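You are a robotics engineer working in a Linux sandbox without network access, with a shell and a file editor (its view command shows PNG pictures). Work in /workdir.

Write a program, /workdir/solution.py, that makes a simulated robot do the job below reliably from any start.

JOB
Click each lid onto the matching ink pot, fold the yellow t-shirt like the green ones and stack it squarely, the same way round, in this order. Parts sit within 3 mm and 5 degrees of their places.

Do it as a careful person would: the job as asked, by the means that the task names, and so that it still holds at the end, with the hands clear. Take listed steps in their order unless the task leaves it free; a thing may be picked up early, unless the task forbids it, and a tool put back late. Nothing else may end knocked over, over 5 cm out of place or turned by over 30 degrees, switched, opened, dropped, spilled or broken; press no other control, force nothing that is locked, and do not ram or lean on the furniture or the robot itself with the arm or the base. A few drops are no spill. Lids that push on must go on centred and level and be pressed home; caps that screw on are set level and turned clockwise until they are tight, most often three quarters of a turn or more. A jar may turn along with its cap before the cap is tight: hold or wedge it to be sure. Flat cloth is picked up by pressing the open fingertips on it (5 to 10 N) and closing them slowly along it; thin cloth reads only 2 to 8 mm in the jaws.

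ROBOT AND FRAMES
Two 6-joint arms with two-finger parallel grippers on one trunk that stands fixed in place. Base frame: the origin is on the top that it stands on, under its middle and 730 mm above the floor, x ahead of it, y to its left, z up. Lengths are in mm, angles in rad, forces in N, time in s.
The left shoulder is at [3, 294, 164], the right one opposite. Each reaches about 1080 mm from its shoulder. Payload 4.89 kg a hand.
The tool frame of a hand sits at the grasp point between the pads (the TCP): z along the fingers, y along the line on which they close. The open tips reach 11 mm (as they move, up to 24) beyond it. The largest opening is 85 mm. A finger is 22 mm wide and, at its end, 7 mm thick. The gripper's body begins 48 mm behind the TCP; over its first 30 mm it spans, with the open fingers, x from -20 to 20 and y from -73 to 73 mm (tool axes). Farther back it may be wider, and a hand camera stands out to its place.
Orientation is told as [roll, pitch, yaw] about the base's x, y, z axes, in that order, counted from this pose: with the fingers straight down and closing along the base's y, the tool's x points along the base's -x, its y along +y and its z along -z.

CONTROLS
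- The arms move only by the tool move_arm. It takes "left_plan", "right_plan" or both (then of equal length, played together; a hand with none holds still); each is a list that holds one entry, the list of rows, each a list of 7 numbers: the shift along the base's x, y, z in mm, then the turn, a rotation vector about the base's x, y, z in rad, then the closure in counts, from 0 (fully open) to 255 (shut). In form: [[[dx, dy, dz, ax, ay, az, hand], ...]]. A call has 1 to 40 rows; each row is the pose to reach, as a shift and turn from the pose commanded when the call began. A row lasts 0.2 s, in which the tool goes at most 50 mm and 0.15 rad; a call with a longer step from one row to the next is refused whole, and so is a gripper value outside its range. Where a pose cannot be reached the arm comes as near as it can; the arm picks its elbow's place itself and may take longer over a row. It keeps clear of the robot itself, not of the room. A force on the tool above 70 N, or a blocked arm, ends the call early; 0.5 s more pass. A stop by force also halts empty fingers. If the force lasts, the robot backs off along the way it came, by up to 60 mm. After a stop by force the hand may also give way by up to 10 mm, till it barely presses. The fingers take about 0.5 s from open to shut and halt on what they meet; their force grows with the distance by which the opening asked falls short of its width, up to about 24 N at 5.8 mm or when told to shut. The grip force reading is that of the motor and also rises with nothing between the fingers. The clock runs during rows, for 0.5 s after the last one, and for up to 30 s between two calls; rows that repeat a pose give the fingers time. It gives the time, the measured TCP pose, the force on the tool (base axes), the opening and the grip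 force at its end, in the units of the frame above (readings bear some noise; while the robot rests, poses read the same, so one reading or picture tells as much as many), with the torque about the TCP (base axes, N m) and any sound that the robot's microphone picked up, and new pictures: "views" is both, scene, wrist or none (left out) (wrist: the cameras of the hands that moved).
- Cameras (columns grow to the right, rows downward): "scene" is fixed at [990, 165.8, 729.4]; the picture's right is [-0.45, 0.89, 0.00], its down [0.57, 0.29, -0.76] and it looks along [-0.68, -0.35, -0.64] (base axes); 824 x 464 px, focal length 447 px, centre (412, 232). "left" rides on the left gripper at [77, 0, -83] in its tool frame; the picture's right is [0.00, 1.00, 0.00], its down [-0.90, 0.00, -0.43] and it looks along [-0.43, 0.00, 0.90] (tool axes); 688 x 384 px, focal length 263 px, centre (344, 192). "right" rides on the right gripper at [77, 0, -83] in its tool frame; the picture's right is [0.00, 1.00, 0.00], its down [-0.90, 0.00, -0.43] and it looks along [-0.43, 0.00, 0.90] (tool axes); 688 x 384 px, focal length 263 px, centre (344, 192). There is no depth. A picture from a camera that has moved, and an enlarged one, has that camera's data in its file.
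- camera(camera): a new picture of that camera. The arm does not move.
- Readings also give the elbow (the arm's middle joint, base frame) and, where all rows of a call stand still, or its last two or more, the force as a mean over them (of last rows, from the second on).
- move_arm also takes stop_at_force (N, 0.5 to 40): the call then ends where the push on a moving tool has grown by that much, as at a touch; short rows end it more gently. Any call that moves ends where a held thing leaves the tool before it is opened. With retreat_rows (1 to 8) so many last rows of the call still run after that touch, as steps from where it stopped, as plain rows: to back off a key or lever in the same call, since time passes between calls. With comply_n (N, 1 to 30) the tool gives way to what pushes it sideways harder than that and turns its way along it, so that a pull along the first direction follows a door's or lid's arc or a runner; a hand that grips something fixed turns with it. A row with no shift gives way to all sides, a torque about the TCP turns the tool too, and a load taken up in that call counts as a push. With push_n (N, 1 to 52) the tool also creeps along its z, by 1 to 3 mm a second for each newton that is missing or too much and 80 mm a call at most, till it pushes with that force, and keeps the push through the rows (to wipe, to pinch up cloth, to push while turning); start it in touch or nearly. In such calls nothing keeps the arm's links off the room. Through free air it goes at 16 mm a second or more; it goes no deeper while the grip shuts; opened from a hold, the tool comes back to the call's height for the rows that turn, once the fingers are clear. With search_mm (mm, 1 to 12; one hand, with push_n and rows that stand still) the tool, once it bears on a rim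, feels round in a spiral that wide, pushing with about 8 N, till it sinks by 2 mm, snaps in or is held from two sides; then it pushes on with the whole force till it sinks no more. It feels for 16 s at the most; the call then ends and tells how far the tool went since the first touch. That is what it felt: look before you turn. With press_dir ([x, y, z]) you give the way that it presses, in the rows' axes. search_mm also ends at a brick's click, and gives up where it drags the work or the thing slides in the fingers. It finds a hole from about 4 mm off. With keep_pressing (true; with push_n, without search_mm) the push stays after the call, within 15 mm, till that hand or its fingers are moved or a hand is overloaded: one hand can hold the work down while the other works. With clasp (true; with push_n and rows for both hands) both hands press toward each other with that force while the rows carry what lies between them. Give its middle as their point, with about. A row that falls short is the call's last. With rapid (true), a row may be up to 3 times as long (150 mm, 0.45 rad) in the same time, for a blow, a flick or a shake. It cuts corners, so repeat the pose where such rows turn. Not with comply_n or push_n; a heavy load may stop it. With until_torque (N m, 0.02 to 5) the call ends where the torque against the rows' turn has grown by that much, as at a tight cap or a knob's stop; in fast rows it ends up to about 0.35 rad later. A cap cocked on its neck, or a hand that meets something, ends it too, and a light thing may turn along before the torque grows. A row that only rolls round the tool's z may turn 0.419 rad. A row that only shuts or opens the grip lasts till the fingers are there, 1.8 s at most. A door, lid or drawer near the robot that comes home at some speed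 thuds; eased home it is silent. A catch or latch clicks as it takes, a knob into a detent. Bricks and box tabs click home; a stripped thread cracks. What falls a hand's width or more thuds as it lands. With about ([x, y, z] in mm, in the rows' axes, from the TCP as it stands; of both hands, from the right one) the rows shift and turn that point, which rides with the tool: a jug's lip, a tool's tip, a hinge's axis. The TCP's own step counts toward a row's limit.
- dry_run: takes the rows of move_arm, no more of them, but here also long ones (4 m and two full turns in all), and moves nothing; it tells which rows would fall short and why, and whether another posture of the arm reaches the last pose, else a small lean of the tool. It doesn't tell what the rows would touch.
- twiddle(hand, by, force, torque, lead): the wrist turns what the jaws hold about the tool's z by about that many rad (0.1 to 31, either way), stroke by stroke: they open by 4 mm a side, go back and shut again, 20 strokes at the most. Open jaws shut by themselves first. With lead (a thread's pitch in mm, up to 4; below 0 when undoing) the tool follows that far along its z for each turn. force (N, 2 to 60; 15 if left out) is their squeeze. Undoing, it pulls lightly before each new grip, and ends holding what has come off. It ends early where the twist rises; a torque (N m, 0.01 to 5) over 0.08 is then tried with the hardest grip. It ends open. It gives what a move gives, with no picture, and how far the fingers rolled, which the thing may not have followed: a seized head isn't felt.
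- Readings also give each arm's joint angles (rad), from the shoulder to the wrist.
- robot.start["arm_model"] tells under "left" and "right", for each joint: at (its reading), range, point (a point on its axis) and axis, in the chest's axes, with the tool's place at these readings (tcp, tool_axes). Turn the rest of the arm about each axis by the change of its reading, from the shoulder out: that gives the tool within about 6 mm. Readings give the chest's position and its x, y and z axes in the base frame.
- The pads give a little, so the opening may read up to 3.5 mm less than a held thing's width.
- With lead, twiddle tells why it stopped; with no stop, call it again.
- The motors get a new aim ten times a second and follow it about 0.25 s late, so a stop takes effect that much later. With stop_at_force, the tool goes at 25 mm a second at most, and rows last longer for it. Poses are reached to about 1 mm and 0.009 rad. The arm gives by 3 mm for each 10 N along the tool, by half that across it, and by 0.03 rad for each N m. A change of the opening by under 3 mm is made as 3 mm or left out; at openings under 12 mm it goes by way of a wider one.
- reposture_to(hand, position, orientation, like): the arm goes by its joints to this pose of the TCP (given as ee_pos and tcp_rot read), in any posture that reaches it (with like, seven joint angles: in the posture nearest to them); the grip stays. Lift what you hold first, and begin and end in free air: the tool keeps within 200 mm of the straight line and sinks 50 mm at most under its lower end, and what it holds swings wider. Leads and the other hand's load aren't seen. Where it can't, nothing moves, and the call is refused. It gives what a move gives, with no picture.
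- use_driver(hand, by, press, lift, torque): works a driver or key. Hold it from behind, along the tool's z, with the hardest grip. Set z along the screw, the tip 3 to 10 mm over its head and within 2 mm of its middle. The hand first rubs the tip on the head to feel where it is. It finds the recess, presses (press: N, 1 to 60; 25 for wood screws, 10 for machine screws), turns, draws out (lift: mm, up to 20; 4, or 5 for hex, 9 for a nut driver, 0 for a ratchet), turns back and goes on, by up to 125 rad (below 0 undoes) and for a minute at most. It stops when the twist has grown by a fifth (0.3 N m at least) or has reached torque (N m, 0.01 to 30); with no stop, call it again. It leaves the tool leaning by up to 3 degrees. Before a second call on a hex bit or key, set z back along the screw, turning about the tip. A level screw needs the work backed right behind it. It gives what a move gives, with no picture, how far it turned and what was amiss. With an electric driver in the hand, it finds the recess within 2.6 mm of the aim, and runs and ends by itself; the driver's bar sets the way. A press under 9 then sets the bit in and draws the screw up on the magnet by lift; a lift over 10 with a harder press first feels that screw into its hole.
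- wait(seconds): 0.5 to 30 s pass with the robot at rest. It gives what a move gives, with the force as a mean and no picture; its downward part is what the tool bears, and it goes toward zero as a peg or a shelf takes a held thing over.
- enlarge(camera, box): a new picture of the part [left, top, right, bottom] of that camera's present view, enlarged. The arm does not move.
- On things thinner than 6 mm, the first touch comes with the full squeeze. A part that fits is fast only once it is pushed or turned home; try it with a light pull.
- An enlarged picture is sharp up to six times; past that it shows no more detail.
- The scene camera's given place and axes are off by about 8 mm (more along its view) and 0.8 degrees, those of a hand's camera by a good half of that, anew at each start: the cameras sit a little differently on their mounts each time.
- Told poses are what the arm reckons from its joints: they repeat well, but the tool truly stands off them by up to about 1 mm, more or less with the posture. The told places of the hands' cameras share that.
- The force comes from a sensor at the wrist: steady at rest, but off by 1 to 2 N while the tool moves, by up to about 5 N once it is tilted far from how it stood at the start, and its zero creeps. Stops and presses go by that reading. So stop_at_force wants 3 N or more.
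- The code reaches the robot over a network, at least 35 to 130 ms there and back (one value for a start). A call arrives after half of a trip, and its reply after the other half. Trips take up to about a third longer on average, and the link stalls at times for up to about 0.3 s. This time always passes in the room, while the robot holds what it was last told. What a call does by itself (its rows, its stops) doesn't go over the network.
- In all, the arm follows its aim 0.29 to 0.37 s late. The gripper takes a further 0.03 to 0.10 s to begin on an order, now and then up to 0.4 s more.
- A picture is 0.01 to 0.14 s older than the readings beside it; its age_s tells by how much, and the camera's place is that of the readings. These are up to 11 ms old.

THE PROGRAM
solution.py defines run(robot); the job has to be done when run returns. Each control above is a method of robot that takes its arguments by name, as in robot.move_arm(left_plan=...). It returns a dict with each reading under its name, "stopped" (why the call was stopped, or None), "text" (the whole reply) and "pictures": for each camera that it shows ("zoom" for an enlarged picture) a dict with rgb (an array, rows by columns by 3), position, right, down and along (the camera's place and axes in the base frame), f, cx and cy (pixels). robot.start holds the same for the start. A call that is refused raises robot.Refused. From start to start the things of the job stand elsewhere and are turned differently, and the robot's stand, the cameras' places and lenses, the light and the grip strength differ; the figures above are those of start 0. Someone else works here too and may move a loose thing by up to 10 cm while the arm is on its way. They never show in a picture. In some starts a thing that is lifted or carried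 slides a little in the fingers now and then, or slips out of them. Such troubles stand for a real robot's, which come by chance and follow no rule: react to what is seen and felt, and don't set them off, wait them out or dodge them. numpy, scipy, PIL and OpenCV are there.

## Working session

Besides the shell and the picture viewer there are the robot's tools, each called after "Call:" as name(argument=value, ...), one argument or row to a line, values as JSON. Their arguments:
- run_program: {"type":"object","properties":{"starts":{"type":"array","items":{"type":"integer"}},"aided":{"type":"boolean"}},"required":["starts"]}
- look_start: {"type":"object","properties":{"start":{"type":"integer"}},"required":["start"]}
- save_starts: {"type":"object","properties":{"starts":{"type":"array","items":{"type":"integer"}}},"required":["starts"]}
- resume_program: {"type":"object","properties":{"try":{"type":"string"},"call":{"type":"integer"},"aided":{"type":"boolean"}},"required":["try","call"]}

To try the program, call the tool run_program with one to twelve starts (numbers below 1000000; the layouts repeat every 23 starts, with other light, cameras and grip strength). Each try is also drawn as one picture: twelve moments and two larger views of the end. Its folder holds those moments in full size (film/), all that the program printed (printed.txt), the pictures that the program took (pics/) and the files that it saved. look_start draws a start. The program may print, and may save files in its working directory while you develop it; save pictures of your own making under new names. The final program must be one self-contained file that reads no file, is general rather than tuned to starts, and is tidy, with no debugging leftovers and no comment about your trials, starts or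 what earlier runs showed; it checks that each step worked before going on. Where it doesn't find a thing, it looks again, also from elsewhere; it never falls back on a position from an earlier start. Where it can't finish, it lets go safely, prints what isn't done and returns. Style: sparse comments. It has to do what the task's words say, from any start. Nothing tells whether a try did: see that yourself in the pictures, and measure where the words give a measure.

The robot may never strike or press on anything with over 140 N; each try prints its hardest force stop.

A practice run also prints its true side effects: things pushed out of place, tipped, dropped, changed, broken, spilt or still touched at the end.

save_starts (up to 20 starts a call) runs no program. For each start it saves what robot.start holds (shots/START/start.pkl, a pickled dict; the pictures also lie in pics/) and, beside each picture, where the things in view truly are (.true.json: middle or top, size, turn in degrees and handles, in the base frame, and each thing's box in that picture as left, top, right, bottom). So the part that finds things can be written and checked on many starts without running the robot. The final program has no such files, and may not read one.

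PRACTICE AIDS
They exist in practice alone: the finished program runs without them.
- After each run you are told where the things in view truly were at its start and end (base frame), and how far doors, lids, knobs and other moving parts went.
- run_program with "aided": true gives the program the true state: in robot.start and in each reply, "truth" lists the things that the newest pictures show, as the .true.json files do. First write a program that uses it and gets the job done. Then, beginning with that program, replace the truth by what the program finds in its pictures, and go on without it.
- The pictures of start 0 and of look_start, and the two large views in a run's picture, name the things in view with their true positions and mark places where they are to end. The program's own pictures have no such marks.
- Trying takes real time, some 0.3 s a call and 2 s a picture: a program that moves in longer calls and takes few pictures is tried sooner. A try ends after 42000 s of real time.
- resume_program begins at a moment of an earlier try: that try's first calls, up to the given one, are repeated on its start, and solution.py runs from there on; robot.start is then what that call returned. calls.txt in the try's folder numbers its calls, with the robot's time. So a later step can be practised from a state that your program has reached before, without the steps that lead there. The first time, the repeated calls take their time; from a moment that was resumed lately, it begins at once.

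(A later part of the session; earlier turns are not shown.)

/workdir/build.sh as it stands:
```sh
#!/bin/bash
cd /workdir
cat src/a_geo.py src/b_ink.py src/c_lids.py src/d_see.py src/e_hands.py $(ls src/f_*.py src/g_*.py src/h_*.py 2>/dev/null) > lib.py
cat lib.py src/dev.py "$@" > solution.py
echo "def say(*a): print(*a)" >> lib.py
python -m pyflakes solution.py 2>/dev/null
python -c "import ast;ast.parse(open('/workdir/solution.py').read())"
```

```bash
cd /workdir && cat src/e_hands.py src/f_shirt.py
```

```text
# ---------------------------------------------------------------- handling cloth
# A stop on a hand's way is (x, y, z, facing, tilt): where the fingertips are, the direction along which they close,
# and how far the fingers point back against that direction.
# A style is (flip, pitch at the pinch, pitch afterwards, share of the tilt that is made).

LEANS = (0, -0.3, 0.3, -0.6, 0.6, -0.85, 0.85)
STYLES = np.array([(flip, a, b, share) for flip in (0, 1) for a in LEANS for b in LEANS for share in (1, 0.5, 0, -0.5)
                   if abs(a - b) < 0.7])


def stop(point, z, facing, tilt=0.0):
    return np.array([point[0], point[1], z, facing, tilt], float)


def arc(start, end, facing, rise, z, tilt):
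    """The stops that take an edge over a crease."""
    return np.array([stop(start + (end - start) * (1 - np.cos(np.pi * u)) / 2, rise * np.sin(np.pi * u) + z * u, facing, tilt * u)
                     for u in np.linspace(0, 1, 7)])


def along(stops, steps):
    return np.stack([np.interp(steps, np.arange(len(stops)), column) for column in np.transpose(stops)], 1)


def cloth_poses(stops, flip, pitch, share):
    """Tool poses for stops; a pitch above zero points the fingers to the right of the facing."""
    stops = np.asarray(stops, float)
    facing, tilt, pitch, flip = np.broadcast_arrays(stops[..., 3], stops[..., 4] * share, pitch, flip)
    euler = np.stack([-pitch, -tilt, facing - np.pi / 2], -1).reshape(-1, 3)
    r = Rotation.from_euler("yxz", euler).as_matrix().reshape(facing.shape + (3, 3)) @ DOWN
    corner = np.clip(pitch / 0.3, -1, 1)[..., None] * 6 * r[..., 0]
    p = stops[..., :3] - TIP_SHUT * r[..., 2] - corner + 5 * np.abs(np.sin(pitch))[..., None] * Z
    return p, r * np.where(flip[..., None, None] > 0, [-1.0, -1.0, 1.0], 1.0)


def tip_reach(width):
    return np.sqrt(57 ** 2 - (width / 2 - 6) ** 2) - 32.4


def jaw_shift(r, facing, width, sweep):
    """How a hand has to stand off when open, so that its lower tip keeps its height and, with sweep, one tip its place."""
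    shorter = (TIP_SHUT - tip_reach(width)) * r[:, 2]
    ahead = width / 2 * r[:, 1] * np.sign(r[:, 1] @ level(facing))
    return at(shorter - sweep * ahead, shorter[2] + abs(ahead[2]))


def style_costs(hand, stops, inward, strict, stiff, things):
    """For each style, the joint angles along a way that begins with a pinch, and what it costs."""
    steps = np.arange(0, len(stops) - 0.9, 0.5)
    pitch = STYLES[:, 1:2] + (STYLES[:, 2:3] - STYLES[:, 1:2]) * np.clip((steps - 1) / min(3, len(stops) - 3), 0, 1)
    share = 1 + (STYLES[:, 3:] - 1) * np.clip(steps - 1, 0, 1)
    q = joints(hand, *cloth_poses(along(stops, steps), STYLES[:, :1], pitch, share))
    wish = 4 * STYLES[:, 1] ** 2 + 2 * (STYLES[:, 2] - inward) ** 2 + strict * (1 - STYLES[:, 3]) ** 2
    wish += stiff * (STYLES[:, 2] - STYLES[:, 1]) ** 2
    cost = np.full(len(STYLES), np.inf)
    fit = (np.nan_to_num(np.abs(np.diff(q, axis=1)).max((1, 2)), nan=9) < 2.2) & (wish < 12)
    fit &= (np.minimum(q - LIMITS[0], LIMITS[1] - q) > -0.02).all((1, 2))
    if fit.any():
        rows = q[fit].reshape(-1, 6)
        spare = np.minimum(room(hand, rows), gaps(part(limbs(hand, rows)[2], slice(4, -1)), things).min((1, 2)) - 4)
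        spare = spare.reshape(fit.sum(), -1).min(1)
        cost[fit] = np.where(spare > -4, (np.maximum(20 - spare, 0) / 12) ** 2, np.inf)
    return q, cost + wish


def tips_cost(way, opening, sweep, things):
    """What it costs that the fingertips come near some things: open at the pinch, on their way and as they leave."""
    jaws = way[0, :3] + np.outer(np.array([-1, 1]) - sweep, level(way[0, 3])) * opening / 2
    points = np.vstack([jaws, way[:, :3], way[-1, :3] + 50 * np.sign(way[-1, 4]) * level(way[-1, 3]) + 8 * Z]) + 12 * Z
    spare = gaps((points[:-1], points[1:], np.full(len(points) - 1, 12.0)), things).min()
    return (min(spare, 0) / 3) ** 2 if spare > -9 else np.inf


class Pinch:
    """One or both hands on the cloth, from the choice of their postures to letting go."""

    def __init__(self, arms, ways, things, opening=38.0, sweep=1.0, inward=0.0, strict=2.0, stiff=0.0):
        self.arms, self.ways, self.hands = arms, {h: np.array(way) for h, way in ways.items()}, list(ways)
        self.opening, self.sweep = opening, sweep
        self.cost, self.style, self.parking, self.now, self.gone, self.trail = np.inf, {}, None, {}, 0, []
        found = {}
        for hand, way in self.ways.items():
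            near = tips_cost(way, opening, sweep, things)
            if np.isinf(near):
                return
            toward = self.ways.get(OTHER[hand], way)[-1, :2] - way[-1, :2]
            above = way[0] + [*(-sweep * opening / 2 * level(way[0, 3])[:2]), 80, 0, 0]
            after = way[-1] + [*(48 * np.sign(way[-1, 4]) * level(way[-1, 3])[:2]), 80, 0, 0]
            side = np.sign(toward @ level(way[-1, 3] - np.pi / 2)[:2])
            q, cost = style_costs(hand, np.vstack([above, way, after]), inward * side, strict, stiff, things)
            for angles in (angles for which, angles in arms.refused if which == hand):
                cost = cost + 5 * np.exp(-(np.nan_to_num(norm(q - angles), nan=9).min(1) / 0.25) ** 2)
            cost = cost + near + 0.05 * np.nan_to_num(np.abs(q[:, 0] - arms.angles(hand)).sum(1))
            found[hand] = [(cost[k], k, q[k]) for k in np.argsort(cost)[:36] if np.isfinite(cost[k])]
            if not found[hand]:
                return
        hand, other = self.hands[0], OTHER[self.hands[0]]
        partners = found.get(other, [(0, None, arms.angles(other))] + [(0.4, a, parked(a)) for a in PARKING])
        first = [(cost, k, part(limbs(hand, q)[2], slice(1, None))) for cost, k, q in found[hand]]
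        second = [(cost, k, limbs(other, q)[2]) for cost, k, q in partners]
        for (a, k, body), (b, j, beside) in sorted(((a, b) for a in first for b in second), key=lambda ab: ab[0][0] + ab[1][0]):
            if a + b >= self.cost:
                break
            spare = gaps(body, beside).min() - 24
            cost = a + b + (max(20 - spare, 0) / 12) ** 2
            if spare > -4 and cost < self.cost:
                self.cost, self.style = cost, {hand: STYLES[k]}
                if other in ways:
                    self.style[other] = STYLES[j]
                else:
                    self.parking = j

    def poses(self, hand, stops, gone):
        flip, pitch, later, share = self.style[hand]
        pitch = pitch + (later - pitch) * np.clip(gone / min(3, len(self.ways[hand]) - 1), 0, 1)
        return cloth_poses(stops, flip, pitch, 1 + (share - 1) * np.clip(gone, 0, 1))

    def opened(self, hand, width):
        p, r = self.poses(hand, self.ways[hand][0], 0)
        return p + jaw_shift(r, self.ways[hand][0, 3], width, self.sweep), r, counts(width)

    def approach(self):
        """Brings the open hands over their places; true if the arms can go the whole way from there."""
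        arms = self.arms
        low = {h: self.opened(h, self.opening) for h in self.hands}
        above = {h: (p + 75 * Z, r, grip) for h, (p, r, grip) in low.items()}
        if self.parking is not None:
            spot, axes, _ = limbs(OTHER[self.hands[0]], parked(self.parking))
            above[OTHER[self.hands[0]]] = (spot[0], axes[0], None)
        if not arms.travel_both(above):
            return False
        steps = np.arange(0, len(self.ways[self.hands[0]]) - 0.9, 0.5)
        return arms.possible({h: [low[h], *((*pose, 255.0) for pose in zip(*self.poses(h, along(way, steps), steps)))]
                              for h, way in self.ways.items()})

    def take(self, push=7.0, depth=8.0):
        """Presses the open fingertips on the cloth and shuts them along it; true if every hand holds some."""
        arms = self.arms
        widths = np.r_[self.opening, np.linspace(self.opening, 0, int(np.ceil(self.opening / 11)) + 1), 0]
        rows = {h: [self.opened(h, width) for width in widths] for h in self.hands}
        self.now = {h: self.ways[h][0] for h in self.hands}
        if arms.follow(arms.route({h: [(rows[h][0][0] + (depth + z) * Z,) for z in (18, 0)] for h in self.hands}, 30)):
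            grips = [counts(self.opening)] + [grip for *_, grip in rows[self.hands[0]]]
            arms.follow({h: [(p + depth * Z, r, grip) for (p, r, _), grip in zip(path, grips)] for h, path in rows.items()},
                        push_n=push, press_dir=[0.0, 0.0, -1.0])
        say('pinch', {h: (self.style[h], self.tips(h), arms.width(h)) for h in self.hands}, odd(arms.last))  # dev
        return self.holding()

    def holders(self):
        return [h for h in self.hands if 1.0 < self.arms.width(h) < 30 and self.arms.grip[h] > 250]

    def holding(self):
        return self.holders() == self.hands

    def play(self, ways, step, ramp=3, onward=1, finish=False, **options):
        """Goes through stops, easing in and out; with finish, also after one of the hands has lost the cloth."""
        arms = self.arms
        ways = {h: np.vstack([self.now[h], ways[h]]) for h in self.hands}
        count = len(ways[self.hands[0]])
        fine = np.linspace(0, count - 1, 8 * count - 7)
        legs = []
        for hand, way in ways.items():
            p, r = self.poses(hand, along(way, fine), self.gone + onward * fine)
            legs += [norm(np.diff(p, axis=0)) / step, norm(rotvec(r[1:] @ r[:-1].transpose(0, 2, 1))) / 0.135]
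        clock = np.r_[0, np.cumsum(np.max(legs, 0) + 1e-6)]
        n = 1
        while (pace := np.minimum(np.minimum(np.arange(n) + 1, n - np.arange(n)) / ramp, 1)).sum() < clock[-1]:
            n += 1
        steps = np.interp(np.cumsum(pace) / pace.sum() * clock[-1], clock, fine)
        poses = {h: self.poses(h, along(way, steps), self.gone + onward * steps) for h, way in ways.items()}
        row = 0
        for _ in self.hands:
            rows = {h: [(*pose, 255.0) for pose in zip(p[row:], r[row:])] for h, (p, r) in poses.items()}
            lead = arms.route({h: [path[0]] for h, path in rows.items()})
            done = arms.follow({h: lead[h] + path[1:] for h, path in rows.items()}, **options)
            say('move', done, {h: (self.tips(h), arms.width(h), arms.force(h)) for h in self.hands}, odd(arms.last))  # dev
            row = n - 1 if done else int(np.argmin(sum(norm(p - arms.pos(h)) for h, (p, _) in poses.items())))
            if not (finish and "left the tool" in arms.last["text"] and self.holders()):
                break
        self.trail += [{h: (p[k], r[k], 255.0) for h, (p, r) in poses.items()} for k in range(row + 1)]
        self.gone += onward * (count - 1)
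        self.now = {h: along(way, steps)[row] for h, way in ways.items()}
        return done and self.holding()

    def move(self, step, until=None, **options):
        """Goes on through the planned stops; true if the cloth is still held."""
        return self.play({h: way[self.gone + 1:until and until + 1] for h, way in self.ways.items()}, step, **options)

    def apart(self, stops, hand):
        d = stops[hand] - stops[OTHER[hand]]
        return d * [1, 1, 0, 0, 0] / norm(d[..., :2])[..., None]

    def stretch(self, most):
        """Draws the hands apart till the cloth is taut, to some width at most; gives the width."""
        spare = (most - norm((self.now["left"] - self.now["right"])[:2])) / 2
        if spare > 2:
            self.play({h: [self.now[h] + spare * self.apart(self.now, h)] for h in HANDS}, 5, 1, 0, stop_at_force=3.5)
        return norm(self.tips("left") - self.tips("right"))

    def widen(self, width):
        """Sets how far apart the hands are at the stops still to come."""
        extra = (width - norm((self.ways["left"] - self.ways["right"])[:, :2]))[:, None] / 2
        self.ways = {h: way + extra * self.apart(self.ways, h) for h, way in self.ways.items()}

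    def undo(self):
        """Goes back the way it came, and lets go there."""
        arms = self.arms
        if self.trail and self.holders():
            if arms.follow(arms.route({h: [rows[h] for rows in self.trail[::-1]] for h in self.hands})):
                self.now = {h: way[0] * [1, 1, 1, 1, 0] for h, way in self.ways.items()}
        self.release()

    def tips(self, hand):
        p, r = self.arms.pose(hand)
        flip, _, pitch, _ = self.style[hand]
        return p + TIP_SHUT * r[:, 2] + (1 - 2 * flip) * np.clip(pitch / 0.3, -1, 1) * 6 * r[:, 0]

    def release(self, opening=26.0, floor=0.0):
        """Opens, and draws the lower finger out from under the cloth."""
        arms, ways = self.arms, {}
        for hand, (*_, facing, tilt) in self.now.items():
            p, r = arms.aim[hand]
            low = (p + TIP_SHUT * r[:, 2])[2] - (opening / 2 + 7) * abs(r[2, 1]) - 11 * abs(r[2, 0])
            p = p + max(0.0, floor + 2 - low) * Z
            away = 40 * np.sign(tilt) * bool(self.trail) * level(facing)
            ways[hand] = [(p, r, counts(opening)), (p, r), (p + away + 6 * Z, r), (p + away + 70 * Z, r)]
        if ways:
            arms.follow(arms.route(ways, 25))
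        self.now = {}


def pinch(arms, things, *ways, **options):
    """The better way to share one or two ways between the hands."""
    orders = [(h,) for h in HANDS] if len(ways) == 1 else [HANDS, HANDS[::-1]]
    return min((Pinch(arms, dict(zip(order, ways)), things, **options) for order in orders), key=lambda choice: choice.cost)


# ---------------------------------------------------------------- the shirt's ways

def lay_ways(picks, facing, end, angle, over, hang, span, skews=(0, 0), short=0.0):
    """Two hands' stops that lift the cloth by two points and draw it out over the table toward an end.

    With over, the hands go on across where the cloth lay. With short, they come down so much sooner and more steeply."""
    d, middle = level(angle), at(np.mean(picks, 0), 0)
    later = facing + wrap(angle + np.pi * (not over) - facing)
    apart = min(norm(picks[0] - picks[1]) / 2, span / 2 - 40)
    run = hang + 55 - short
    ways = []
    for pick, skew in zip(picks, skews):
        side, sign = np.sign((pick - middle) @ level(facing + np.pi / 2)), 1 if over else -1
        first, across = side * level(facing + np.pi / 2), side * level(later + np.pi / 2)
        mid = (facing + later) / 2
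        ways.append([stop(pick, pick[2], facing + skew), stop((pick + middle + apart * first) / 2, 0.45 * hang, facing + skew / 2),
                     stop((middle + end - run * d) / 2 + side * apart * level(mid + np.pi / 2), hang + 20, mid, 0.15 * sign),
                     stop(end - run * d + apart * across, hang + 30, later, 0.3 * sign),
                     *(stop(end + (s - run) * d + span / 2 * across, z, later, t * sign) for s, z, t in
                       ((0, hang + 30, 0.3), (35, hang - 5, 0.3), (110, hang - 55, 0.3), (hang - 75, 145, 0.3), (run, 12, 0.6)))])
    return ways


def steered(picks, lie, goal, distance):
    """Where two points, left and right, go when the shirt is drawn so far toward its hem and a little onto other axes."""
    middle, half = picks.mean(0) + distance * lie.down, (picks[0] - picks[1]) / 2
    aside = np.clip(lie.local(middle)[0] - goal.local(middle)[0], -abs(distance) / 4, abs(distance) / 4)
    swing = np.clip(wrap(heading(goal.left) - heading(half)), -0.4 * abs(distance) / norm(half), 0.4 * abs(distance) / norm(half))
    return middle + aside * goal.left + np.outer([1, -1], turn(swing * Z) @ half)


def drag_ways(picks, ends, inward, lift=16.0):
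    """Stops that draw the cloth over the table by an edge."""
    return [[stop(pick + u * (end - pick), z, heading(inward), tilt)
             for u, z, tilt in ((0, 0, SCOOP), (0.12, lift, -0.2), (0.8, lift, -0.4), (1, 8, -0.6))]
            for pick, end in zip(picks, ends)]


def sleeve_ways(lie, cuffs):
    """Stops that draw both sleeves out flat."""
    ways = []
    for s in (1, -1):
        facing = heading(-s * lie.left)
        start, end = (p - 28 * s * lie.left + 10 * lie.down for p in (cuffs[s], lie.spot(s * CUFF[0], CUFF[1])))
        ways.append([stop(start, 0, facing), stop(start, 12, facing, -0.15), stop(end, 8, facing, -0.45)])
    return ways


def side_way(pick, inward, distance, z, skew):
    """Stops that fold a point of one side in."""
    way = arc(pick, pick + distance * inward, heading(inward), 0.37 * distance + 7, z, 0.6)
    way[:, 3] += np.linspace(skew, 0.6 * skew, len(way))
    way[0, 4] = SCOOP
    return way


def half_ways(lie, corners, slide, scoop):
    """Stops that take the strip by the corners of its hem, draw it on by some mm, and bring the hem to the shoulders."""
    half, ways = (corners[1][0] - corners[-1][0]) / 2, []
    for s, (across, down) in corners.items():
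        pick, end = lie.spot(across - s * HEMIN, down - 32), lie.spot(s * (half - HEMIN), 2 * FOLD + 10 - down + slide)
        way = arc(pick + slide * lie.down, end, lie.angle + np.pi, 135, 26, 0.6)
        ways.append([stop(pick, 0, way[0, 3], scoop), *[way[0] + [0, 0, 14, 0, 0]] * (slide > 0), *way[1:]])
    return ways


def stack_ways(lie, corners, goal, top):
    """Stops that lift the folded shirt by its fold and draw it over the pile, its neck to come where some axes begin."""
    sign = 1 if lie.down @ goal.down < 0 else -1
    floor, hang, facing = top * (sign < 0), (corners[1][1] + corners[-1][1]) / 2 - 3, lie.angle + np.pi
    later = facing + wrap(goal.angle - facing, np.pi)
    drawn = ((hang + 48, hang + top + 10, 0), (hang + 48, hang - 10, 0.1), (hang + 25, hang - 30, 0.15), (hang - 15, hang + top - 90, 0.25),
             (0.45 * hang, top + 75, 0.45), (20, top + 26, 0.6), (0, top + 13, 0.6))
    ways = []
    for s, (across, down) in corners.items():
        pick, end = lie.spot(across - 17 * s, down - BITE), goal.spot(sign * (17 * s - across), down - BITE + LAND)
        ways.append([stop(pick, floor, facing), stop(pick - 0.25 * hang * lie.down, 0.62 * hang + floor, facing),
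                     stop(pick - 0.6 * hang * lie.down, hang + top + 10, facing),
                     *(stop(end - back * goal.down, z, later, sign * tilt) for back, z, tilt in drawn)])
    return ways


class Table:
    """Where cloth may lie: on and behind the mat, clear of the pile, the pots and the robot."""

    def __init__(self, mat, pots):
        middle, angle, self.length, self.width = mat
        angle += np.pi / 2 if level(angle + np.pi / 2) @ (middle - BASES["right"] / 2) > 0 else -np.pi / 2
        self.axes, self.pots, self.front, self.pile = Lie(middle, angle), np.array(pots).reshape(-1, 3), self.width / 2, None

    def things(self, shift=0.0):
        """The pots and the pile, this perhaps shifted, as capsules."""
        pile, z = self.pile, self.pile.top / 2
        across = np.linspace(-1, 1, 5) * (pile.width / 2 - z + 5)
        ends = [np.vstack([pile.lie.spot(across, 0 * across + s * (pile.length / 2 - z + 7)) + shift + z * Z,
                           self.pots * [1, 1, 0] + (21 + s) * Z]) for s in (1, -1)]
        return *ends, np.r_[[z] * 5, [25.0] * len(self.pots)]

    def hold(self, tip, outward, inset):
        """Where fingers can go down on a tip of the cloth, at the height of what bears it there; None if nowhere."""
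        for point in tip - np.arange(inset, 50, 4)[:, None] * outward:
            beside = self.pile.distance(point)
            if (abs(beside) > 28 and self.axes.local(point)[1] < self.front - 15
                    and all(norm((point - pot)[:2]) > 62 for pot in self.pots)):
                return at(point, self.pile.top * (beside < 0))
        return None

    def clearance(self, points):
        across, ahead = self.axes.local(points)
        spare = [self.front - 8 - ahead, ahead + self.width / 2 + 260, self.length / 2 + 35 - across, self.length / 2 + 60 + across,
                 self.pile.distance(points) - 20, norm(points[..., :2]) - 75]
        spare += [norm((points - base)[..., :2]) - 100 for base in BASES.values()]
        spare += [norm((points - pot)[..., :2]) - 50 for pot in self.pots]
        return np.min(spare, 0)

    def places(self, shape, grips, turns):
        """Lies in which a shape is clear and both arms are likely to reach some points, the best first."""
        offsets = np.stack(np.meshgrid(np.arange(-160, 181, 10.0), np.arange(-260, 121, 10.0)), -1).reshape(-1, 2)
        middles = self.axes.spot(*offsets.T)
        found = []
        for angle in self.axes.angle + np.array(turns):
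            lie = Lie(-shape[:, 1].mean() * level(angle), angle)
            spare = self.clearance(middles[:, None] + lie.spot(*shape.T)).min(1)
            points = (middles[:, None] + lie.spot(*grips.T))[..., :2]
            reach = np.stack([norm(points - base[:2]) for base in BASES.values()] + [norm(points) + 60])
            cost = (np.maximum(20 - spare, 0) / 18) ** 2 + ((np.maximum(360 - reach, 0) / 110) ** 2).sum(0).max(1)
            cost += ((np.maximum(reach[:2] - 780, 0) / 160) ** 2).sum(0).max(1)
            cost[spare < -2] = np.inf
            for _ in range(3):
                k = cost.argmin()
                if np.isfinite(cost[k]):
                    found.append((cost[k], Lie(middles[k] + lie.neck, angle)))
                cost[norm(middles - middles[k]) < 45] = np.inf
        return sorted(found, key=lambda place: place[0])

    def within_reach(self, tip, outward, middle):
        """A free spot that both hands reach, to which a short drag draws a tip out of a heap."""
        spots = self.axes.spot(*np.mgrid[-400:400:10.0, -400:300:10.0].reshape(2, -1))
        reach = [norm((spots - base)[:, :2]) for base in BASES.values()]
        excess = np.max([np.max(reach, 0) - 880, 310 - np.min(reach, 0), 60 - self.clearance(spots), 290 - norm(spots - middle)], 0)
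        return spots[np.argmin(norm(spots - tip - 60 * outward) + 5 * np.maximum(excess, 0))]

    def ahead(self, shirt):
        """How far a shirt may still be drawn toward the table's far edge."""
        return self.front - 15 - self.axes.local(shirt.outline)[1].max()

    def brink(self, lie, beyond):
        """Where the middle line of some axes passes the table's edge by so many mm."""
        return lie.spot(0, (self.front + beyond - self.axes.local(lie.neck)[1]) / (lie.down @ self.axes.down))


def both_sides(points):
    points = along(np.array(points, float), np.arange(0, len(points) - 0.9, 1 / 3))
    return np.vstack([points, points * [-1, 1]])
```

```bash
cd /workdir && sed -n 274,312p src/g_job.py; cat src/d_see.py
```

```text
        return bool(grip)

    def flatten(self, body, drags):
        """One more pull at a shirt that lies on its front; false if none is needed or none can be made."""
        shirt, lie, ahead = body.shirt, body.lie, self.table.ahead(body.shirt)
        cost, goal = min(self.goals, key=lambda goal: goal[0] + 40 * abs(wrap(goal[1].angle - lie.angle)))
        behind = lie.local(shirt.outline)[1].min() + 8 - lie.local(goal.neck)[1]
        draw_on, draw_back = partial(self.draw_on, lie, goal, shirt), partial(self.draw_back, lie, goal, body.hem)
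        if body.flat(drags):
            excess = self.fold_cost(lie) - cost
            say('note', 'X%.0f' % excess)  # dev
            if excess < (2 if abs(behind) > 18 else 12):
                return False
            return behind > 18 and draw_on(behind) or (behind < -18 or excess > 12) and draw_back(-behind if behind < -18 else 120, 20)
        lift = np.clip(0.6 * body.short, 16, 110)
        if body.rough < 9 or body.short > 130:
            wanted = body.short + 30
            return ahead > 0.7 * wanted and draw_on(max(wanted, behind), lift) or draw_back(max(wanted + 10 - ahead, 40), 30)
        wanted = 2 * (max(body.short, 0) + body.rough) + 15
        return draw_back(wanted, 0.6 * wanted if ahead > 50 else 30) or draw_on(wanted, lift)

    def lay_anew(self, body):
        """Lays the shirt again by its cuffs, in two steps where it has to be turned far, or else by its hem."""
        shirt, lie, face_down = body.shirt, body.lie, body.print < PRINT
        neck = lie.angle + np.pi * face_down
        cuffs = [self.table.hold(body.cuff[s], shirt.outward(body.cuff[s]), 22) for s in ((-1, 1) if face_down else (1, -1))]
        if body.has_cuffs and all(cuff is not None for cuff in cuffs):
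            if self.by_cuffs(cuffs, WINGS + 15) or self.by_edge(cuffs, WINGS, WINGS, neck, opening=36, sweep=0):
                return True
        hem = [body.hem[s] - 18 * s * lie.left - 28 * lie.down for s in (1, -1)]
        return body.has_hem and self.by_edge(hem, 284, 350, neck if body.short < 135 else None, opening=44)

    def spread(self):
        """Lays the shirt out flat on its front, with its neck away from the robot."""
        smoothed, shorts, view = False, [], (420, 130, 12.0)
        for _ in self.tries:
            shirt, view = self.look(*(view if self.fetched is None else (450, 170, 8.0))), ()
            body = Body(shirt)
            lie = body.lie


# ---------------------------------------------------------------- seeing cloth

CELL = 2.0


def read(grid, image, points):
    """The values, at some points, of a map that lies on a level grid."""
    cells = np.moveaxis((np.asarray(points)[..., :2] - grid[0, 0, :2]) / CELL, -1, 0)
    return ndimage.map_coordinates(image, cells.reshape(2, -1), order=1, mode="nearest").reshape(cells.shape[1:])


class Patch:
    """A region of the table, as a mask over a level grid."""

    def __init__(self, mask, grid, rgb, seen):
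        self.mask, self.grid, self.rgb = mask, grid, rgb
        self.cut = CELL * (ndimage.binary_dilation(mask) & ~mask & ~ndimage.binary_erosion(seen)).sum()
        self.points = grid[mask]
        self.area = len(self.points) * CELL ** 2
        self.middle = self.points.mean(0)
        cells = max(cv2.findContours(mask.astype(np.uint8), cv2.RETR_EXTERNAL, cv2.CHAIN_APPROX_NONE)[0], key=len)[:, 0]
        self.outline = grid[cells[:, 1], cells[:, 0]]
        self.depths = CELL * (ndimage.distance_transform_edt(mask) - ndimage.distance_transform_edt(~mask))

    def depth(self, points):
        """How far points lie inside the outline."""
        return read(self.grid, self.depths, points)

    def outward(self, point):
        return unit(at(point - self.points[norm((self.points - point)[:, :2]) < 40].mean(0), 0))

    def tips(self, radius=36.0):
        """The corners and lobes of the outline, as (tip, outward direction, how far it stands out)."""
        near = norm(self.outline[:, None] - self.points[None, ::3]) < radius
        inward = (near @ self.points[::3]) / near.sum(1)[:, None] - self.outline
        sharp = ndimage.gaussian_filter1d(0.5 - near.sum(1) * 3 * CELL ** 2 / (np.pi * radius ** 2), 2, mode="wrap")
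        peaks = np.flatnonzero((sharp == ndimage.maximum_filter1d(sharp, 25, mode="wrap")) & (sharp > 0.09))
        return [(self.outline[k], -unit(inward[k]), sharp[k]) for k in peaks]


def likely_pairs(patch, tips, held):
    """Pairs of tips, first those that look like true corners and bring in one far from the edge that was held last."""
    def merit(pair):
        ends, span = np.array([tip[0] for tip in pair]), norm(pair[0][0] - pair[1][0])
        hem = 270 < span < 335 and np.abs(patch.depth(np.linspace(*ends, 12))).max() < 16
        score = 300 * (pair[0][2] + pair[1][2]) + 80 * hem
        if held:
            score += 0.5 * np.abs((ends - held[0]) @ np.cross(Z, unit(held[0] - held[1]))).max()
            score += 60 * (norm(ends[:, None] - held).min() < 70)
        return score

    return sorted((pair for pair in combinations(tips, 2) if 200 < norm(pair[0][0] - pair[1][0]) < 490), key=merit, reverse=True)


def blob(mask, seed, size=3):
    """The part of a mask that hangs together with a cell, without threads and holes."""
    labels = ndimage.label(cv2.morphologyEx(mask.astype(np.uint8), cv2.MORPH_OPEN, np.ones((size, size))))[0]
    return ndimage.binary_fill_holes((labels == labels[seed]) & (labels > 0))


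def from_above(pic, middle, half, z):
    """A picture laid on a level grid: the grid, its colours, their logarithms, and where it is seen."""
    grid = plan_grid(middle, (half, half), CELL, z)
    pixels = project(pic, grid)
    rgb = sample(pic["rgb"], pixels)
    logs = np.moveaxis(np.log(cv2.GaussianBlur(rgb.astype(np.float32), None, 0.7) + 8), -1, 0)
    seen = inside(pic, pixels, 1)
    if "robot" in pic:
        seen &= sample(pic["robot"], pixels) == 0
    return grid, rgb, logs, seen


def find_shirt(pic, middle, half=480, z=5.0, folded=False):
    """The yellow shirt in a picture, or None; when it is folded, its print may reach its edge."""
    grid, rgb, (r, g, b), seen = from_above(pic, middle, half, z)
    glare = np.minimum(0.56 + (rgb @ [0, 1, -0.78] - 116) / 70, 0.9)
    yellow = np.where(rgb[..., 0] > 246, glare, g - b - 1.2 * np.abs(r - g - 0.15)) * seen
    broad = cv2.GaussianBlur(np.clip(yellow, 0.25, 1), None, 9)
    seed = np.unravel_index(broad.argmax(), broad.shape)
    if broad[seed] < 0.5:
        return None
    mask = yellow > 0.66 * np.median(yellow[broad > 0.85 * broad[seed]])
    mask = blob(cv2.morphologyEx(mask.astype(np.uint8), cv2.MORPH_CLOSE, np.ones((3, 3))), seed)
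    if folded:
        mask = blob(cv2.morphologyEx(mask.astype(np.uint8), cv2.MORPH_CLOSE, cv2.getStructuringElement(cv2.MORPH_ELLIPSE, (41, 41))), seed)
    return Patch(mask, grid, rgb, seen) if mask.sum() * CELL ** 2 > 12000 else None


def rectangle(points):
    """The smallest rectangle round some points: its middle, the direction of its long side, its length and width."""
    middle, size, angle = cv2.minAreaRect(points[:, :2].astype(np.float32))
    return at(middle, 0), np.radians(angle + 90 * (size[1] > size[0])), max(size), min(size)


def find_mat(pic, middle=(480, -230), half=560):
    """The green cutting mat in a picture, or None."""
    grid, rgb, (r, g, b), seen = from_above(pic, middle, half, 0.0)
    green = cv2.medianBlur(np.minimum(g - r, 3 * (g - b) + 0.3).astype(np.float32), 5) * seen
    broad = cv2.GaussianBlur(np.clip(green, 0, 1), None, 25)
    seed = np.unravel_index(broad.argmax(), broad.shape)
    mask = blob(green > 0.55 * broad[seed], seed, 7)
    return Patch(mask, grid, rgb, seen) if broad[seed] > 0.2 and mask.sum() * CELL ** 2 > 90000 else None


def find_edges(pic, axes, near):
    """The far edges of the mat, which is about so far ahead along some axes, and of the table: their axes and distances."""
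    best = (-1.0,)
    for skew in np.arange(-0.05, 0.051, 0.005):
        lie = Lie(axes.spot(0, near), axes.angle + skew)
        across, ahead = np.meshgrid(np.arange(-250, 251, 4.0), np.arange(-45, 126, 1.0))
        pixels = project(pic, lie.spot(across, ahead))
        seen = inside(pic, pixels, 2) & (sample(pic["robot"], pixels) == 0)
        change = ndimage.gaussian_filter(np.log(sample(pic["rgb"], pixels) + 8.0), (1.5, 3, 0), (1, 0, 0))
        mat, step = ((np.minimum(x, 0.05) * seen).sum(1) / np.maximum(seen.sum(1), 30)
                     for x in (np.maximum(change[..., 0] - change[..., 1], 0), norm(change)))
        k = mat[:90].argmax()
        j = k + 11 + step[k + 11:k + 75].argmax()
        best = max(best, (mat[k] + step[j], lie.angle, near + ahead[k, 0], near + ahead[j, 0]))
    return best[1:]


def best_match(read, depth, step, middle, reach, angles):
    """Where a shape, given as the depth inside it on a grid, fits a map best: how well, and the axes at the grid's middle."""
    inner, outer = (depth > 0) & (depth < 28), (depth < 0) & (depth > -28)
    weights = (inner / inner.sum() - outer / outer.sum()).astype(np.float32)
    (rows, columns), more = np.array(depth.shape) // 2, int(reach / step)
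    down, across = step * np.mgrid[-rows - more:rows + more + 1, -columns - more:columns + more + 1]
    found = []
    for angle in angles:
        grid = Lie(middle, angle).spot(across, down)
        match = cv2.matchTemplate(read(grid).astype(np.float32), weights, cv2.TM_CCORR)
        row, column = np.unravel_index(match.argmax(), match.shape)
        found.append((match.max(), Lie(grid[row + rows, column + columns], angle)))
    return max(found, key=lambda fit: fit[0])


def outside(across, down, width, length):
    """How far points lie outside an oblong about the origin."""
    u, v = np.abs(across) - width / 2, np.abs(down) - length / 2
    return np.hypot(np.maximum(u, 0), np.maximum(v, 0)) + np.minimum(np.maximum(u, v), 0)


class Pile:
    """The folded shirts, with axes from their middle toward their fold."""
    width, length, top = 186.0, 224.0, 42.0

    def __init__(self, lie):
        self.lie = lie

    def distance(self, points):
        return outside(*self.lie.local(points), self.width, self.length)

    def face(self, toward):
        """From its middle to the foot of the side that is pushed to slide it in a direction."""
        return 5 * Z - ((self.length if abs(toward @ self.lie.down) > 0.7 else self.width) / 2 + 6) * toward


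def find_pile(pic, middle):
    """The pile of pale green shirts in a picture: how well it shows, from 0 to 1, and its axes."""
    grid, rgb, (r, g, b), seen = from_above(pic, middle, 400, Pile.top)
    colours = np.dstack([cv2.medianBlur(g - r, 3), cv2.medianBlur(r - b, 3)])
    own, lie = np.array([0.16, 0.0]), Lie(middle, 0.0)
    searches = (((0.13, 0.19), 6, 260, np.arange(30) * np.pi / 30), (0.11, 3, 60, np.arange(60) * np.pi / 60),
                (0.11, 1, 6, np.arange(-5, 6) * 0.008))
    for leeway, step, reach, turns in searches:
        like = np.where(seen, np.clip(2 - 1.5 * (np.abs(colours - own) / leeway).max(-1), 0, 1), 0.5)
        down, across = np.mgrid[-132:133:step, -120:121:step]
        fit, lie = best_match(partial(read, grid, like), -outside(across, down - 7, 181, 206), step, lie.neck, reach, lie.angle + turns)
        on = Pile(lie).distance(grid) < -20
        own = np.median(colours[on], 0)
        if ((colours[on][:, 0] > own[0] + 0.08) * lie.local(grid[on])[1]).sum() < 0:
            lie = Lie(lie.spot(0, 14), lie.angle + np.pi)
    return fit, lie


def extent(values, where, at_about):
    """The least and the greatest of the values that lie nearest to some line."""
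    off = np.abs(where - at_about)
    near = values[off < off.min() + 3]
    return near.min(), near.max()


def centred(cells, lie, rows):
    """Axes turned and shifted onto the middle line of some rows of cells, and the width of these."""
    across, down = lie.local(cells)
    sides = np.array([extent(across, down, row) for row in rows])
    slope, offset, *_ = theilslopes(sides.mean(1), rows, method="joint")
    return Lie(lie.spot(offset, 0.0), lie.angle + np.arctan(slope)), np.median(np.diff(sides)) + CELL


def box_of(patch, lie):
    """The axes, from the middle of its upper end, the length and the width of an oblong that lies roughly along some axes."""
    cells = patch.points * [1, 1, 0]
    for _ in range(2):
        down = lie.local(cells)[1]
        lie, width = centred(cells, lie, np.linspace(down.min() + 45, down.max() - 35, 12))
    across, down = lie.local(patch.outline * [1, 1, 0])
    upper = down[np.abs(across) < 60].min() - CELL / 2
    lower = np.median(down[(np.abs(across) < 70) & (down > down.max() - 40)]) + CELL / 2
    return Lie(lie.spot(0, upper), lie.angle), lower - upper, width


def corners_of(patch, lie):
    """Across and down along some axes, the two lower corners of an oblong."""
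    across, down = lie.local(patch.points * [1, 1, 0])
    corners = {}
    for s in (1, -1):
        side, end = np.percentile(s * across, 99), down.max()
        for _ in range(2):
            end = np.median([extent(down, s * across, side - u)[1] for u in (10, 16, 22)])
            side = np.median([extent(s * across, down, end - u)[1] for u in (15, 25, 35)])
        corners[s] = (s * (side + CELL / 2), end + CELL / 2)
    return corners


def bulge_of(patch, lie):
    """What sticks out most at a long side of an oblong: by how much, its outermost point, and the way in."""
    lie, length, _ = box_of(patch, lie)
    across, down = lie.local(patch.points * [1, 1, 0])
    rows, found = np.arange(22, length - 20, 4.0), []
    for s in (1, -1):
        side = np.array([extent(s * across, down, row)[1] for row in rows]) + CELL / 2
        out = side - np.percentile(side, 35)
        k = ndimage.uniform_filter1d(out, 5).argmax()
        found.append((out.max(), lie.spot(s * side.max(), rows[k]), -s * lie.left))
    return max(found, key=lambda bulge: bulge[0])


SHAPE = np.array([(44, -8), (130, 32), (228, 115), (180, 185), (158, 172), (160, 435)], float)
CUFF, HEM = SHAPE[2], SHAPE[5]
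NECK = np.array([(0, 13), (24, 10), (48, -8), (62, 3), (130, 36)], float)


class Lie:
    """A shirt's own axes: across from its middle line, and down from its neck toward its hem."""

    def __init__(self, neck, angle):
        self.neck, self.angle, self.down, self.left = at(neck, 0), angle, level(angle), level(angle + np.pi / 2)

    def spot(self, across, down):
        return self.neck + np.multiply.outer(across, self.left) + np.multiply.outer(down, self.down)

    def local(self, points):
        return (points - self.neck) @ self.left, (points - self.neck) @ self.down


def neck_of(cells, lie):
    """Where the line of neck and shoulders fits the upper edge of some cells, across and down, and how much of it is missing."""
    across, down = lie.local(cells)
    columns = np.arange(-170, 171, 4.0)
    edge = np.array([extent(down, across, u)[0] for u in columns])
    fits = []
    for middle in range(-50, 51, 2):
        near = np.abs(columns - middle) < 116
        rest = edge[near] - np.interp(np.abs(columns[near] - middle), *NECK.T)
        rest -= np.clip(np.polyfit(columns[near], rest, 1)[0], -0.1, 0.1) * (columns[near] - middle)
        top = np.median(rest)
        fits.append((np.abs(rest - top).mean(), middle, top, np.percentile(rest - top, 95)))
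    return min(fits)[1:]


def collar_of(shirt, lie):
    """Where the bowed seam of the collar's front has its middle, near the start of some axes; None if it does not show."""
    light = np.log(shirt.rgb[..., 1] + 8.0)
    seam = np.sqrt(np.clip(ndimage.grey_closing(light, 4) - light, 0, 0.15)) * (shirt.depths > 5)
    middles = lie.spot(*np.mgrid[-70:71:2.0, -20:51:2.0].reshape(2, -1))
    bow = np.array([level(lie.angle + a) for a in np.linspace(-1.15, 1.15, 40)])
    match = (read(shirt.grid, seam, middles[:, None] + 54 * bow) - read(shirt.grid, seam, middles[:, None] + 61 * bow)).mean(1)
    say('collar', match.max())  # dev
    return middles[match.argmax()] if match.max() > 0.11 else None


def marks_of(shirt, lie):
    """On each side, the outermost points of a shirt's upper part and of its lower end."""
    edge = shirt.outline * [1, 1, 0]
    across, down = lie.local(edge)
    return ({s: edge[np.argmax(s * across - 0.25 * down - 999 * (down > 250))] for s in (1, -1)},
            {s: edge[np.argmax(s * across + down - 999 * (s * across > HEM[0] + 30))] for s in (1, -1)})


def yoke_of(shirt):
    """How well the shoulders with both sleeves fit an outline, and the shirt's axes by them."""
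    down, across = np.mgrid[-48:209:4.0, -272:273:4.0]
    shape = np.vstack([NECK[0], SHAPE, SHAPE[::-1] * [-1, 1]]).astype(np.float32)
    depth = np.vectorize(lambda *point: cv2.pointPolygonTest(shape, point, True))(across, down)
    fit, lie = best_match(lambda points: shirt.depth(points) > 0, depth, 4, shirt.middle, 220, np.arange(72) * np.pi / 36)
    return fit, Lie(lie.spot(0, -80), lie.angle)


def trunk_of(shirt):
    """How well the hem with the sides above it fits an outline, and the shirt's axes by them."""
    across, up = np.meshgrid(np.arange(-196, 197, 4.0), np.arange(-36, 181, 4.0))
    depth = np.minimum(HEM[0] - 3 - np.abs(across), up)
    inner, outer = (depth > 2) & (depth < 30), depth < -6
    template = (inner / inner.sum() - outer / outer.sum()).astype(np.float32)
    x, y = np.meshgrid(np.arange(-360, 361, 4.0), np.arange(-360, 361, 4.0))
    found = []
    for angle in np.arange(90) * np.pi / 45:
        grid = Lie(shirt.middle, angle).spot(x, -y)
        match = cv2.matchTemplate((shirt.depth(grid) > 0).astype(np.float32), template, cv2.TM_CCORR)
        row, column = np.unravel_index(match.argmax(), match.shape)
        found.append((match.max(), Lie(grid[row + 9, column + 49] - HEM[1] * level(angle), angle)))
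    return max(found, key=lambda fit: fit[0])


class Body:
    """What an outline tells of the shirt: whether its hem and its cuffs show, where, and how much of its length is missing."""

    def __init__(self, shirt):
        fit, lie = trunk_of(shirt)
        cells = shirt.points * [1, 1, 0]
        self.shirt, self.short, self.rough = shirt, np.inf, np.inf
        self.fit = fit  # dev
        if fit > 0.76:
            lie = centred(cells, lie, np.linspace(235, 385, 10))[0]
            across, down = lie.local(cells)
            lie = Lie(lie.spot(0, np.median([extent(down, across, u)[1] for u in range(-125, 126, 50)]) - HEM[1]), lie.angle)
            middle, self.short, self.rough = neck_of(cells, lie)
            if self.flat():
                neck = lie.spot(middle, self.short)
                lie = Lie(neck, heading(lie.spot(0, HEM[1]) - neck))
        self.mark(lie, fit > 0.76)
        self.has_hem = fit > (0.86 if self.has_cuffs else 0.945)
        if not (self.has_hem or self.has_cuffs):
            fit, lie = yoke_of(shirt)
            self.mark(lie, fit > 0.67)
        r, g, b = np.log(shirt.rgb[shirt.depths > 8] + 8.0).T
        self.print = CELL ** 2 * ((g - r > np.median(g - r) + 0.07) & (r < np.median(r) - 0.2)).sum()

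    def mark(self, lie, sure):
        self.lie, (self.cuff, self.hem) = lie, marks_of(self.shirt, lie)
        self.wings = [s * lie.local(cuff)[0] for s, cuff in self.cuff.items()]
        self.has_cuffs = sure and min(self.wings) > 185

    def flat(self, lenience=6):
        return self.short < 21 + 3 * lenience and self.rough < 9 + lenience


FINGER = np.array([(215, 228), (254, 228), (254, 275), (225, 358), (180, 384), (0, 384), (0, 365), (40, 332), (125, 315), (170, 270)])


def robot_pixels(arms, camera, pic):
    """The pixels of a camera's whole picture that show the robot."""
    mask = np.zeros(pic["rgb"].shape[:2], np.uint8)
    if camera in HANDS:
        cv2.fillPoly(mask, [FINGER.astype(np.int32), ([688, 0] + [-1, 1] * FINGER).astype(np.int32)], 1)
    bodies = [part(limbs(h, arms.angles(h))[2], slice(0, 7 if h == camera else None)) for h in HANDS]
    for first, second, radii in [(a[0], b[0], r) for a, b, r in bodies] + [MAST]:
        for a, b, radius in zip(first, second, radii):
            for centre in np.linspace(a, b, int(norm(b - a) / 15) + 2):
                ray = unit(centre - pic["position"])
                u = unit(np.cross(ray, pic["right"] + 0.3 * pic["down"]))
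                rim = centre + 1.1 * radius * np.array([np.cos(t) * u + np.sin(t) * np.cross(ray, u) for t in np.arange(10) * np.pi / 5])
                if ((rim - pic["position"]) @ pic["along"]).min() > 15:
                    cv2.fillConvexPoly(mask, project(pic, rim).astype(np.int32), 1)
    return mask
```

```bash
cd /workdir && cat src/dev.py; ./build.sh src/xdev.py; tail -5 solution.py; grep -n "TRIES" solution.py
```

```text
import time, pickle, os
T0 = time.time()
LOG = open('log.txt', 'w')
def say(*a):
    print('[%.0f]' % (time.time() - T0), *a, file=LOG, flush=True)
def keep(name, pic, extra=None):
    pickle.dump((pic, extra), open(name + '.pkl', 'wb'))
def snap(name, pic):
    return
    cv2.imwrite(name + '.png', pic['rgb'][..., ::-1])
def truth(reply, name):
    return [x for x in reply.get('truth') or [] if name in x['name']]
def start_no():
    return int(os.getcwd().split('start')[-1].split('_')[0])
def odd(r):
    return [l[:150] for l in r['text'].split('\n') if not any(k in l for k in ('_ee_pos', '_rot', '_force', '_torque', '_width', 'joint angles', 'joints allow', 'elbow:', 'chest', 'time_s', 'mean force'))]
np.set_printoptions(precision=1, suppress=True, linewidth=200)
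def _truth(self, name):
    r = self.robot.camera(camera='scene') if self.robot.start.get('truth') else {}
    t = truth(r, name)
    return t[0] if t else None
def _err(self, colour, top, normal):
    t = _truth(self, colour + ' pot lid')
    return t and (top - 5.5 * normal - t['centre'], t['tilt'])
def _perr(self, k, rim):
    t = _truth(self, 'ink pot strip')
    return t and (rim - t['centre'] - 52 * (k - 2) * level(np.radians(t['yaw'] - 90)), t['tilt'])
Arms.err, Arms.perr = _err, _perr
def snap2(name, pic):
    cv2.imwrite(name + '.png', pic['rgb'][..., ::-1])
def ytruth(A, tag=''):
    r = A.robot.camera(camera='scene')
    snap2('s_' + tag, r['pictures']['scene'])
    t = truth(r, 'yellow')
    if t:
        t = t[0]
        say('truth', tag, 't=%.0f' % A.last['time_s'], {k: v for k, v in t.items() if k in ('own_corners', 'lies_open', 'neck', 'top_z', 'size', 'yaw')})
        return t
def look(A, tag, spot, distance=570, hands=HANDS, z=5.0, radius=230):
    hand = A.view(at(spot, 0), distance, hands, radius=radius)
    r = A.robot.camera(camera=hand)
    pic = corrected(r['pictures'][hand], A.mount[hand])
    pic['robot'] = robot_pixels(A, hand, pic)
    t = truth(r, 'yellow')
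    keep('v_' + tag, pic, t)
    say('look', tag, hand, 't=%.0f' % A.last['time_s'], t and {k: v for k, v in t[0].items() if k in ('own_corners', 'lies_open', 'neck', 'top_z')})
    return find_shirt(pic, spot, z=z), t and t[0]
def peek(A, tag, spot, half=260):
    pic = A.robot.camera(camera='scene')['pictures']['scene']
    pic = corrected(pic, np.zeros(8)); spot = np.array(spot, float)
    size = np.clip(pic['f'] * half / ((spot - pic['position']) @ pic['along']), 40, 230) * np.array([824 / 464, 1])
    m = np.clip(project(pic, spot), size, [824, 464] - size)
    snap2('z_' + tag, A.robot.enlarge(camera='scene', box=[int(v) for v in (*(m - size), *(m + size))])['pictures']['zoom'])
def devend(S):
    if S.table and S.table.pile:
        devtruth(S, 'home')
        devpeek(S, 'end', S.table.pile.lie.neck + 50 * Z, 170)
    say('end t=%.0f' % S.arms.last['time_s'])
1834:LAND, SHORT, SPAN, TRIES, FOLD, BITE = 9.0, 70.0, 425.0, 30, 226.0, 34.0
1856:        self.goals, self.tries = [], iter(range(TRIES))
```

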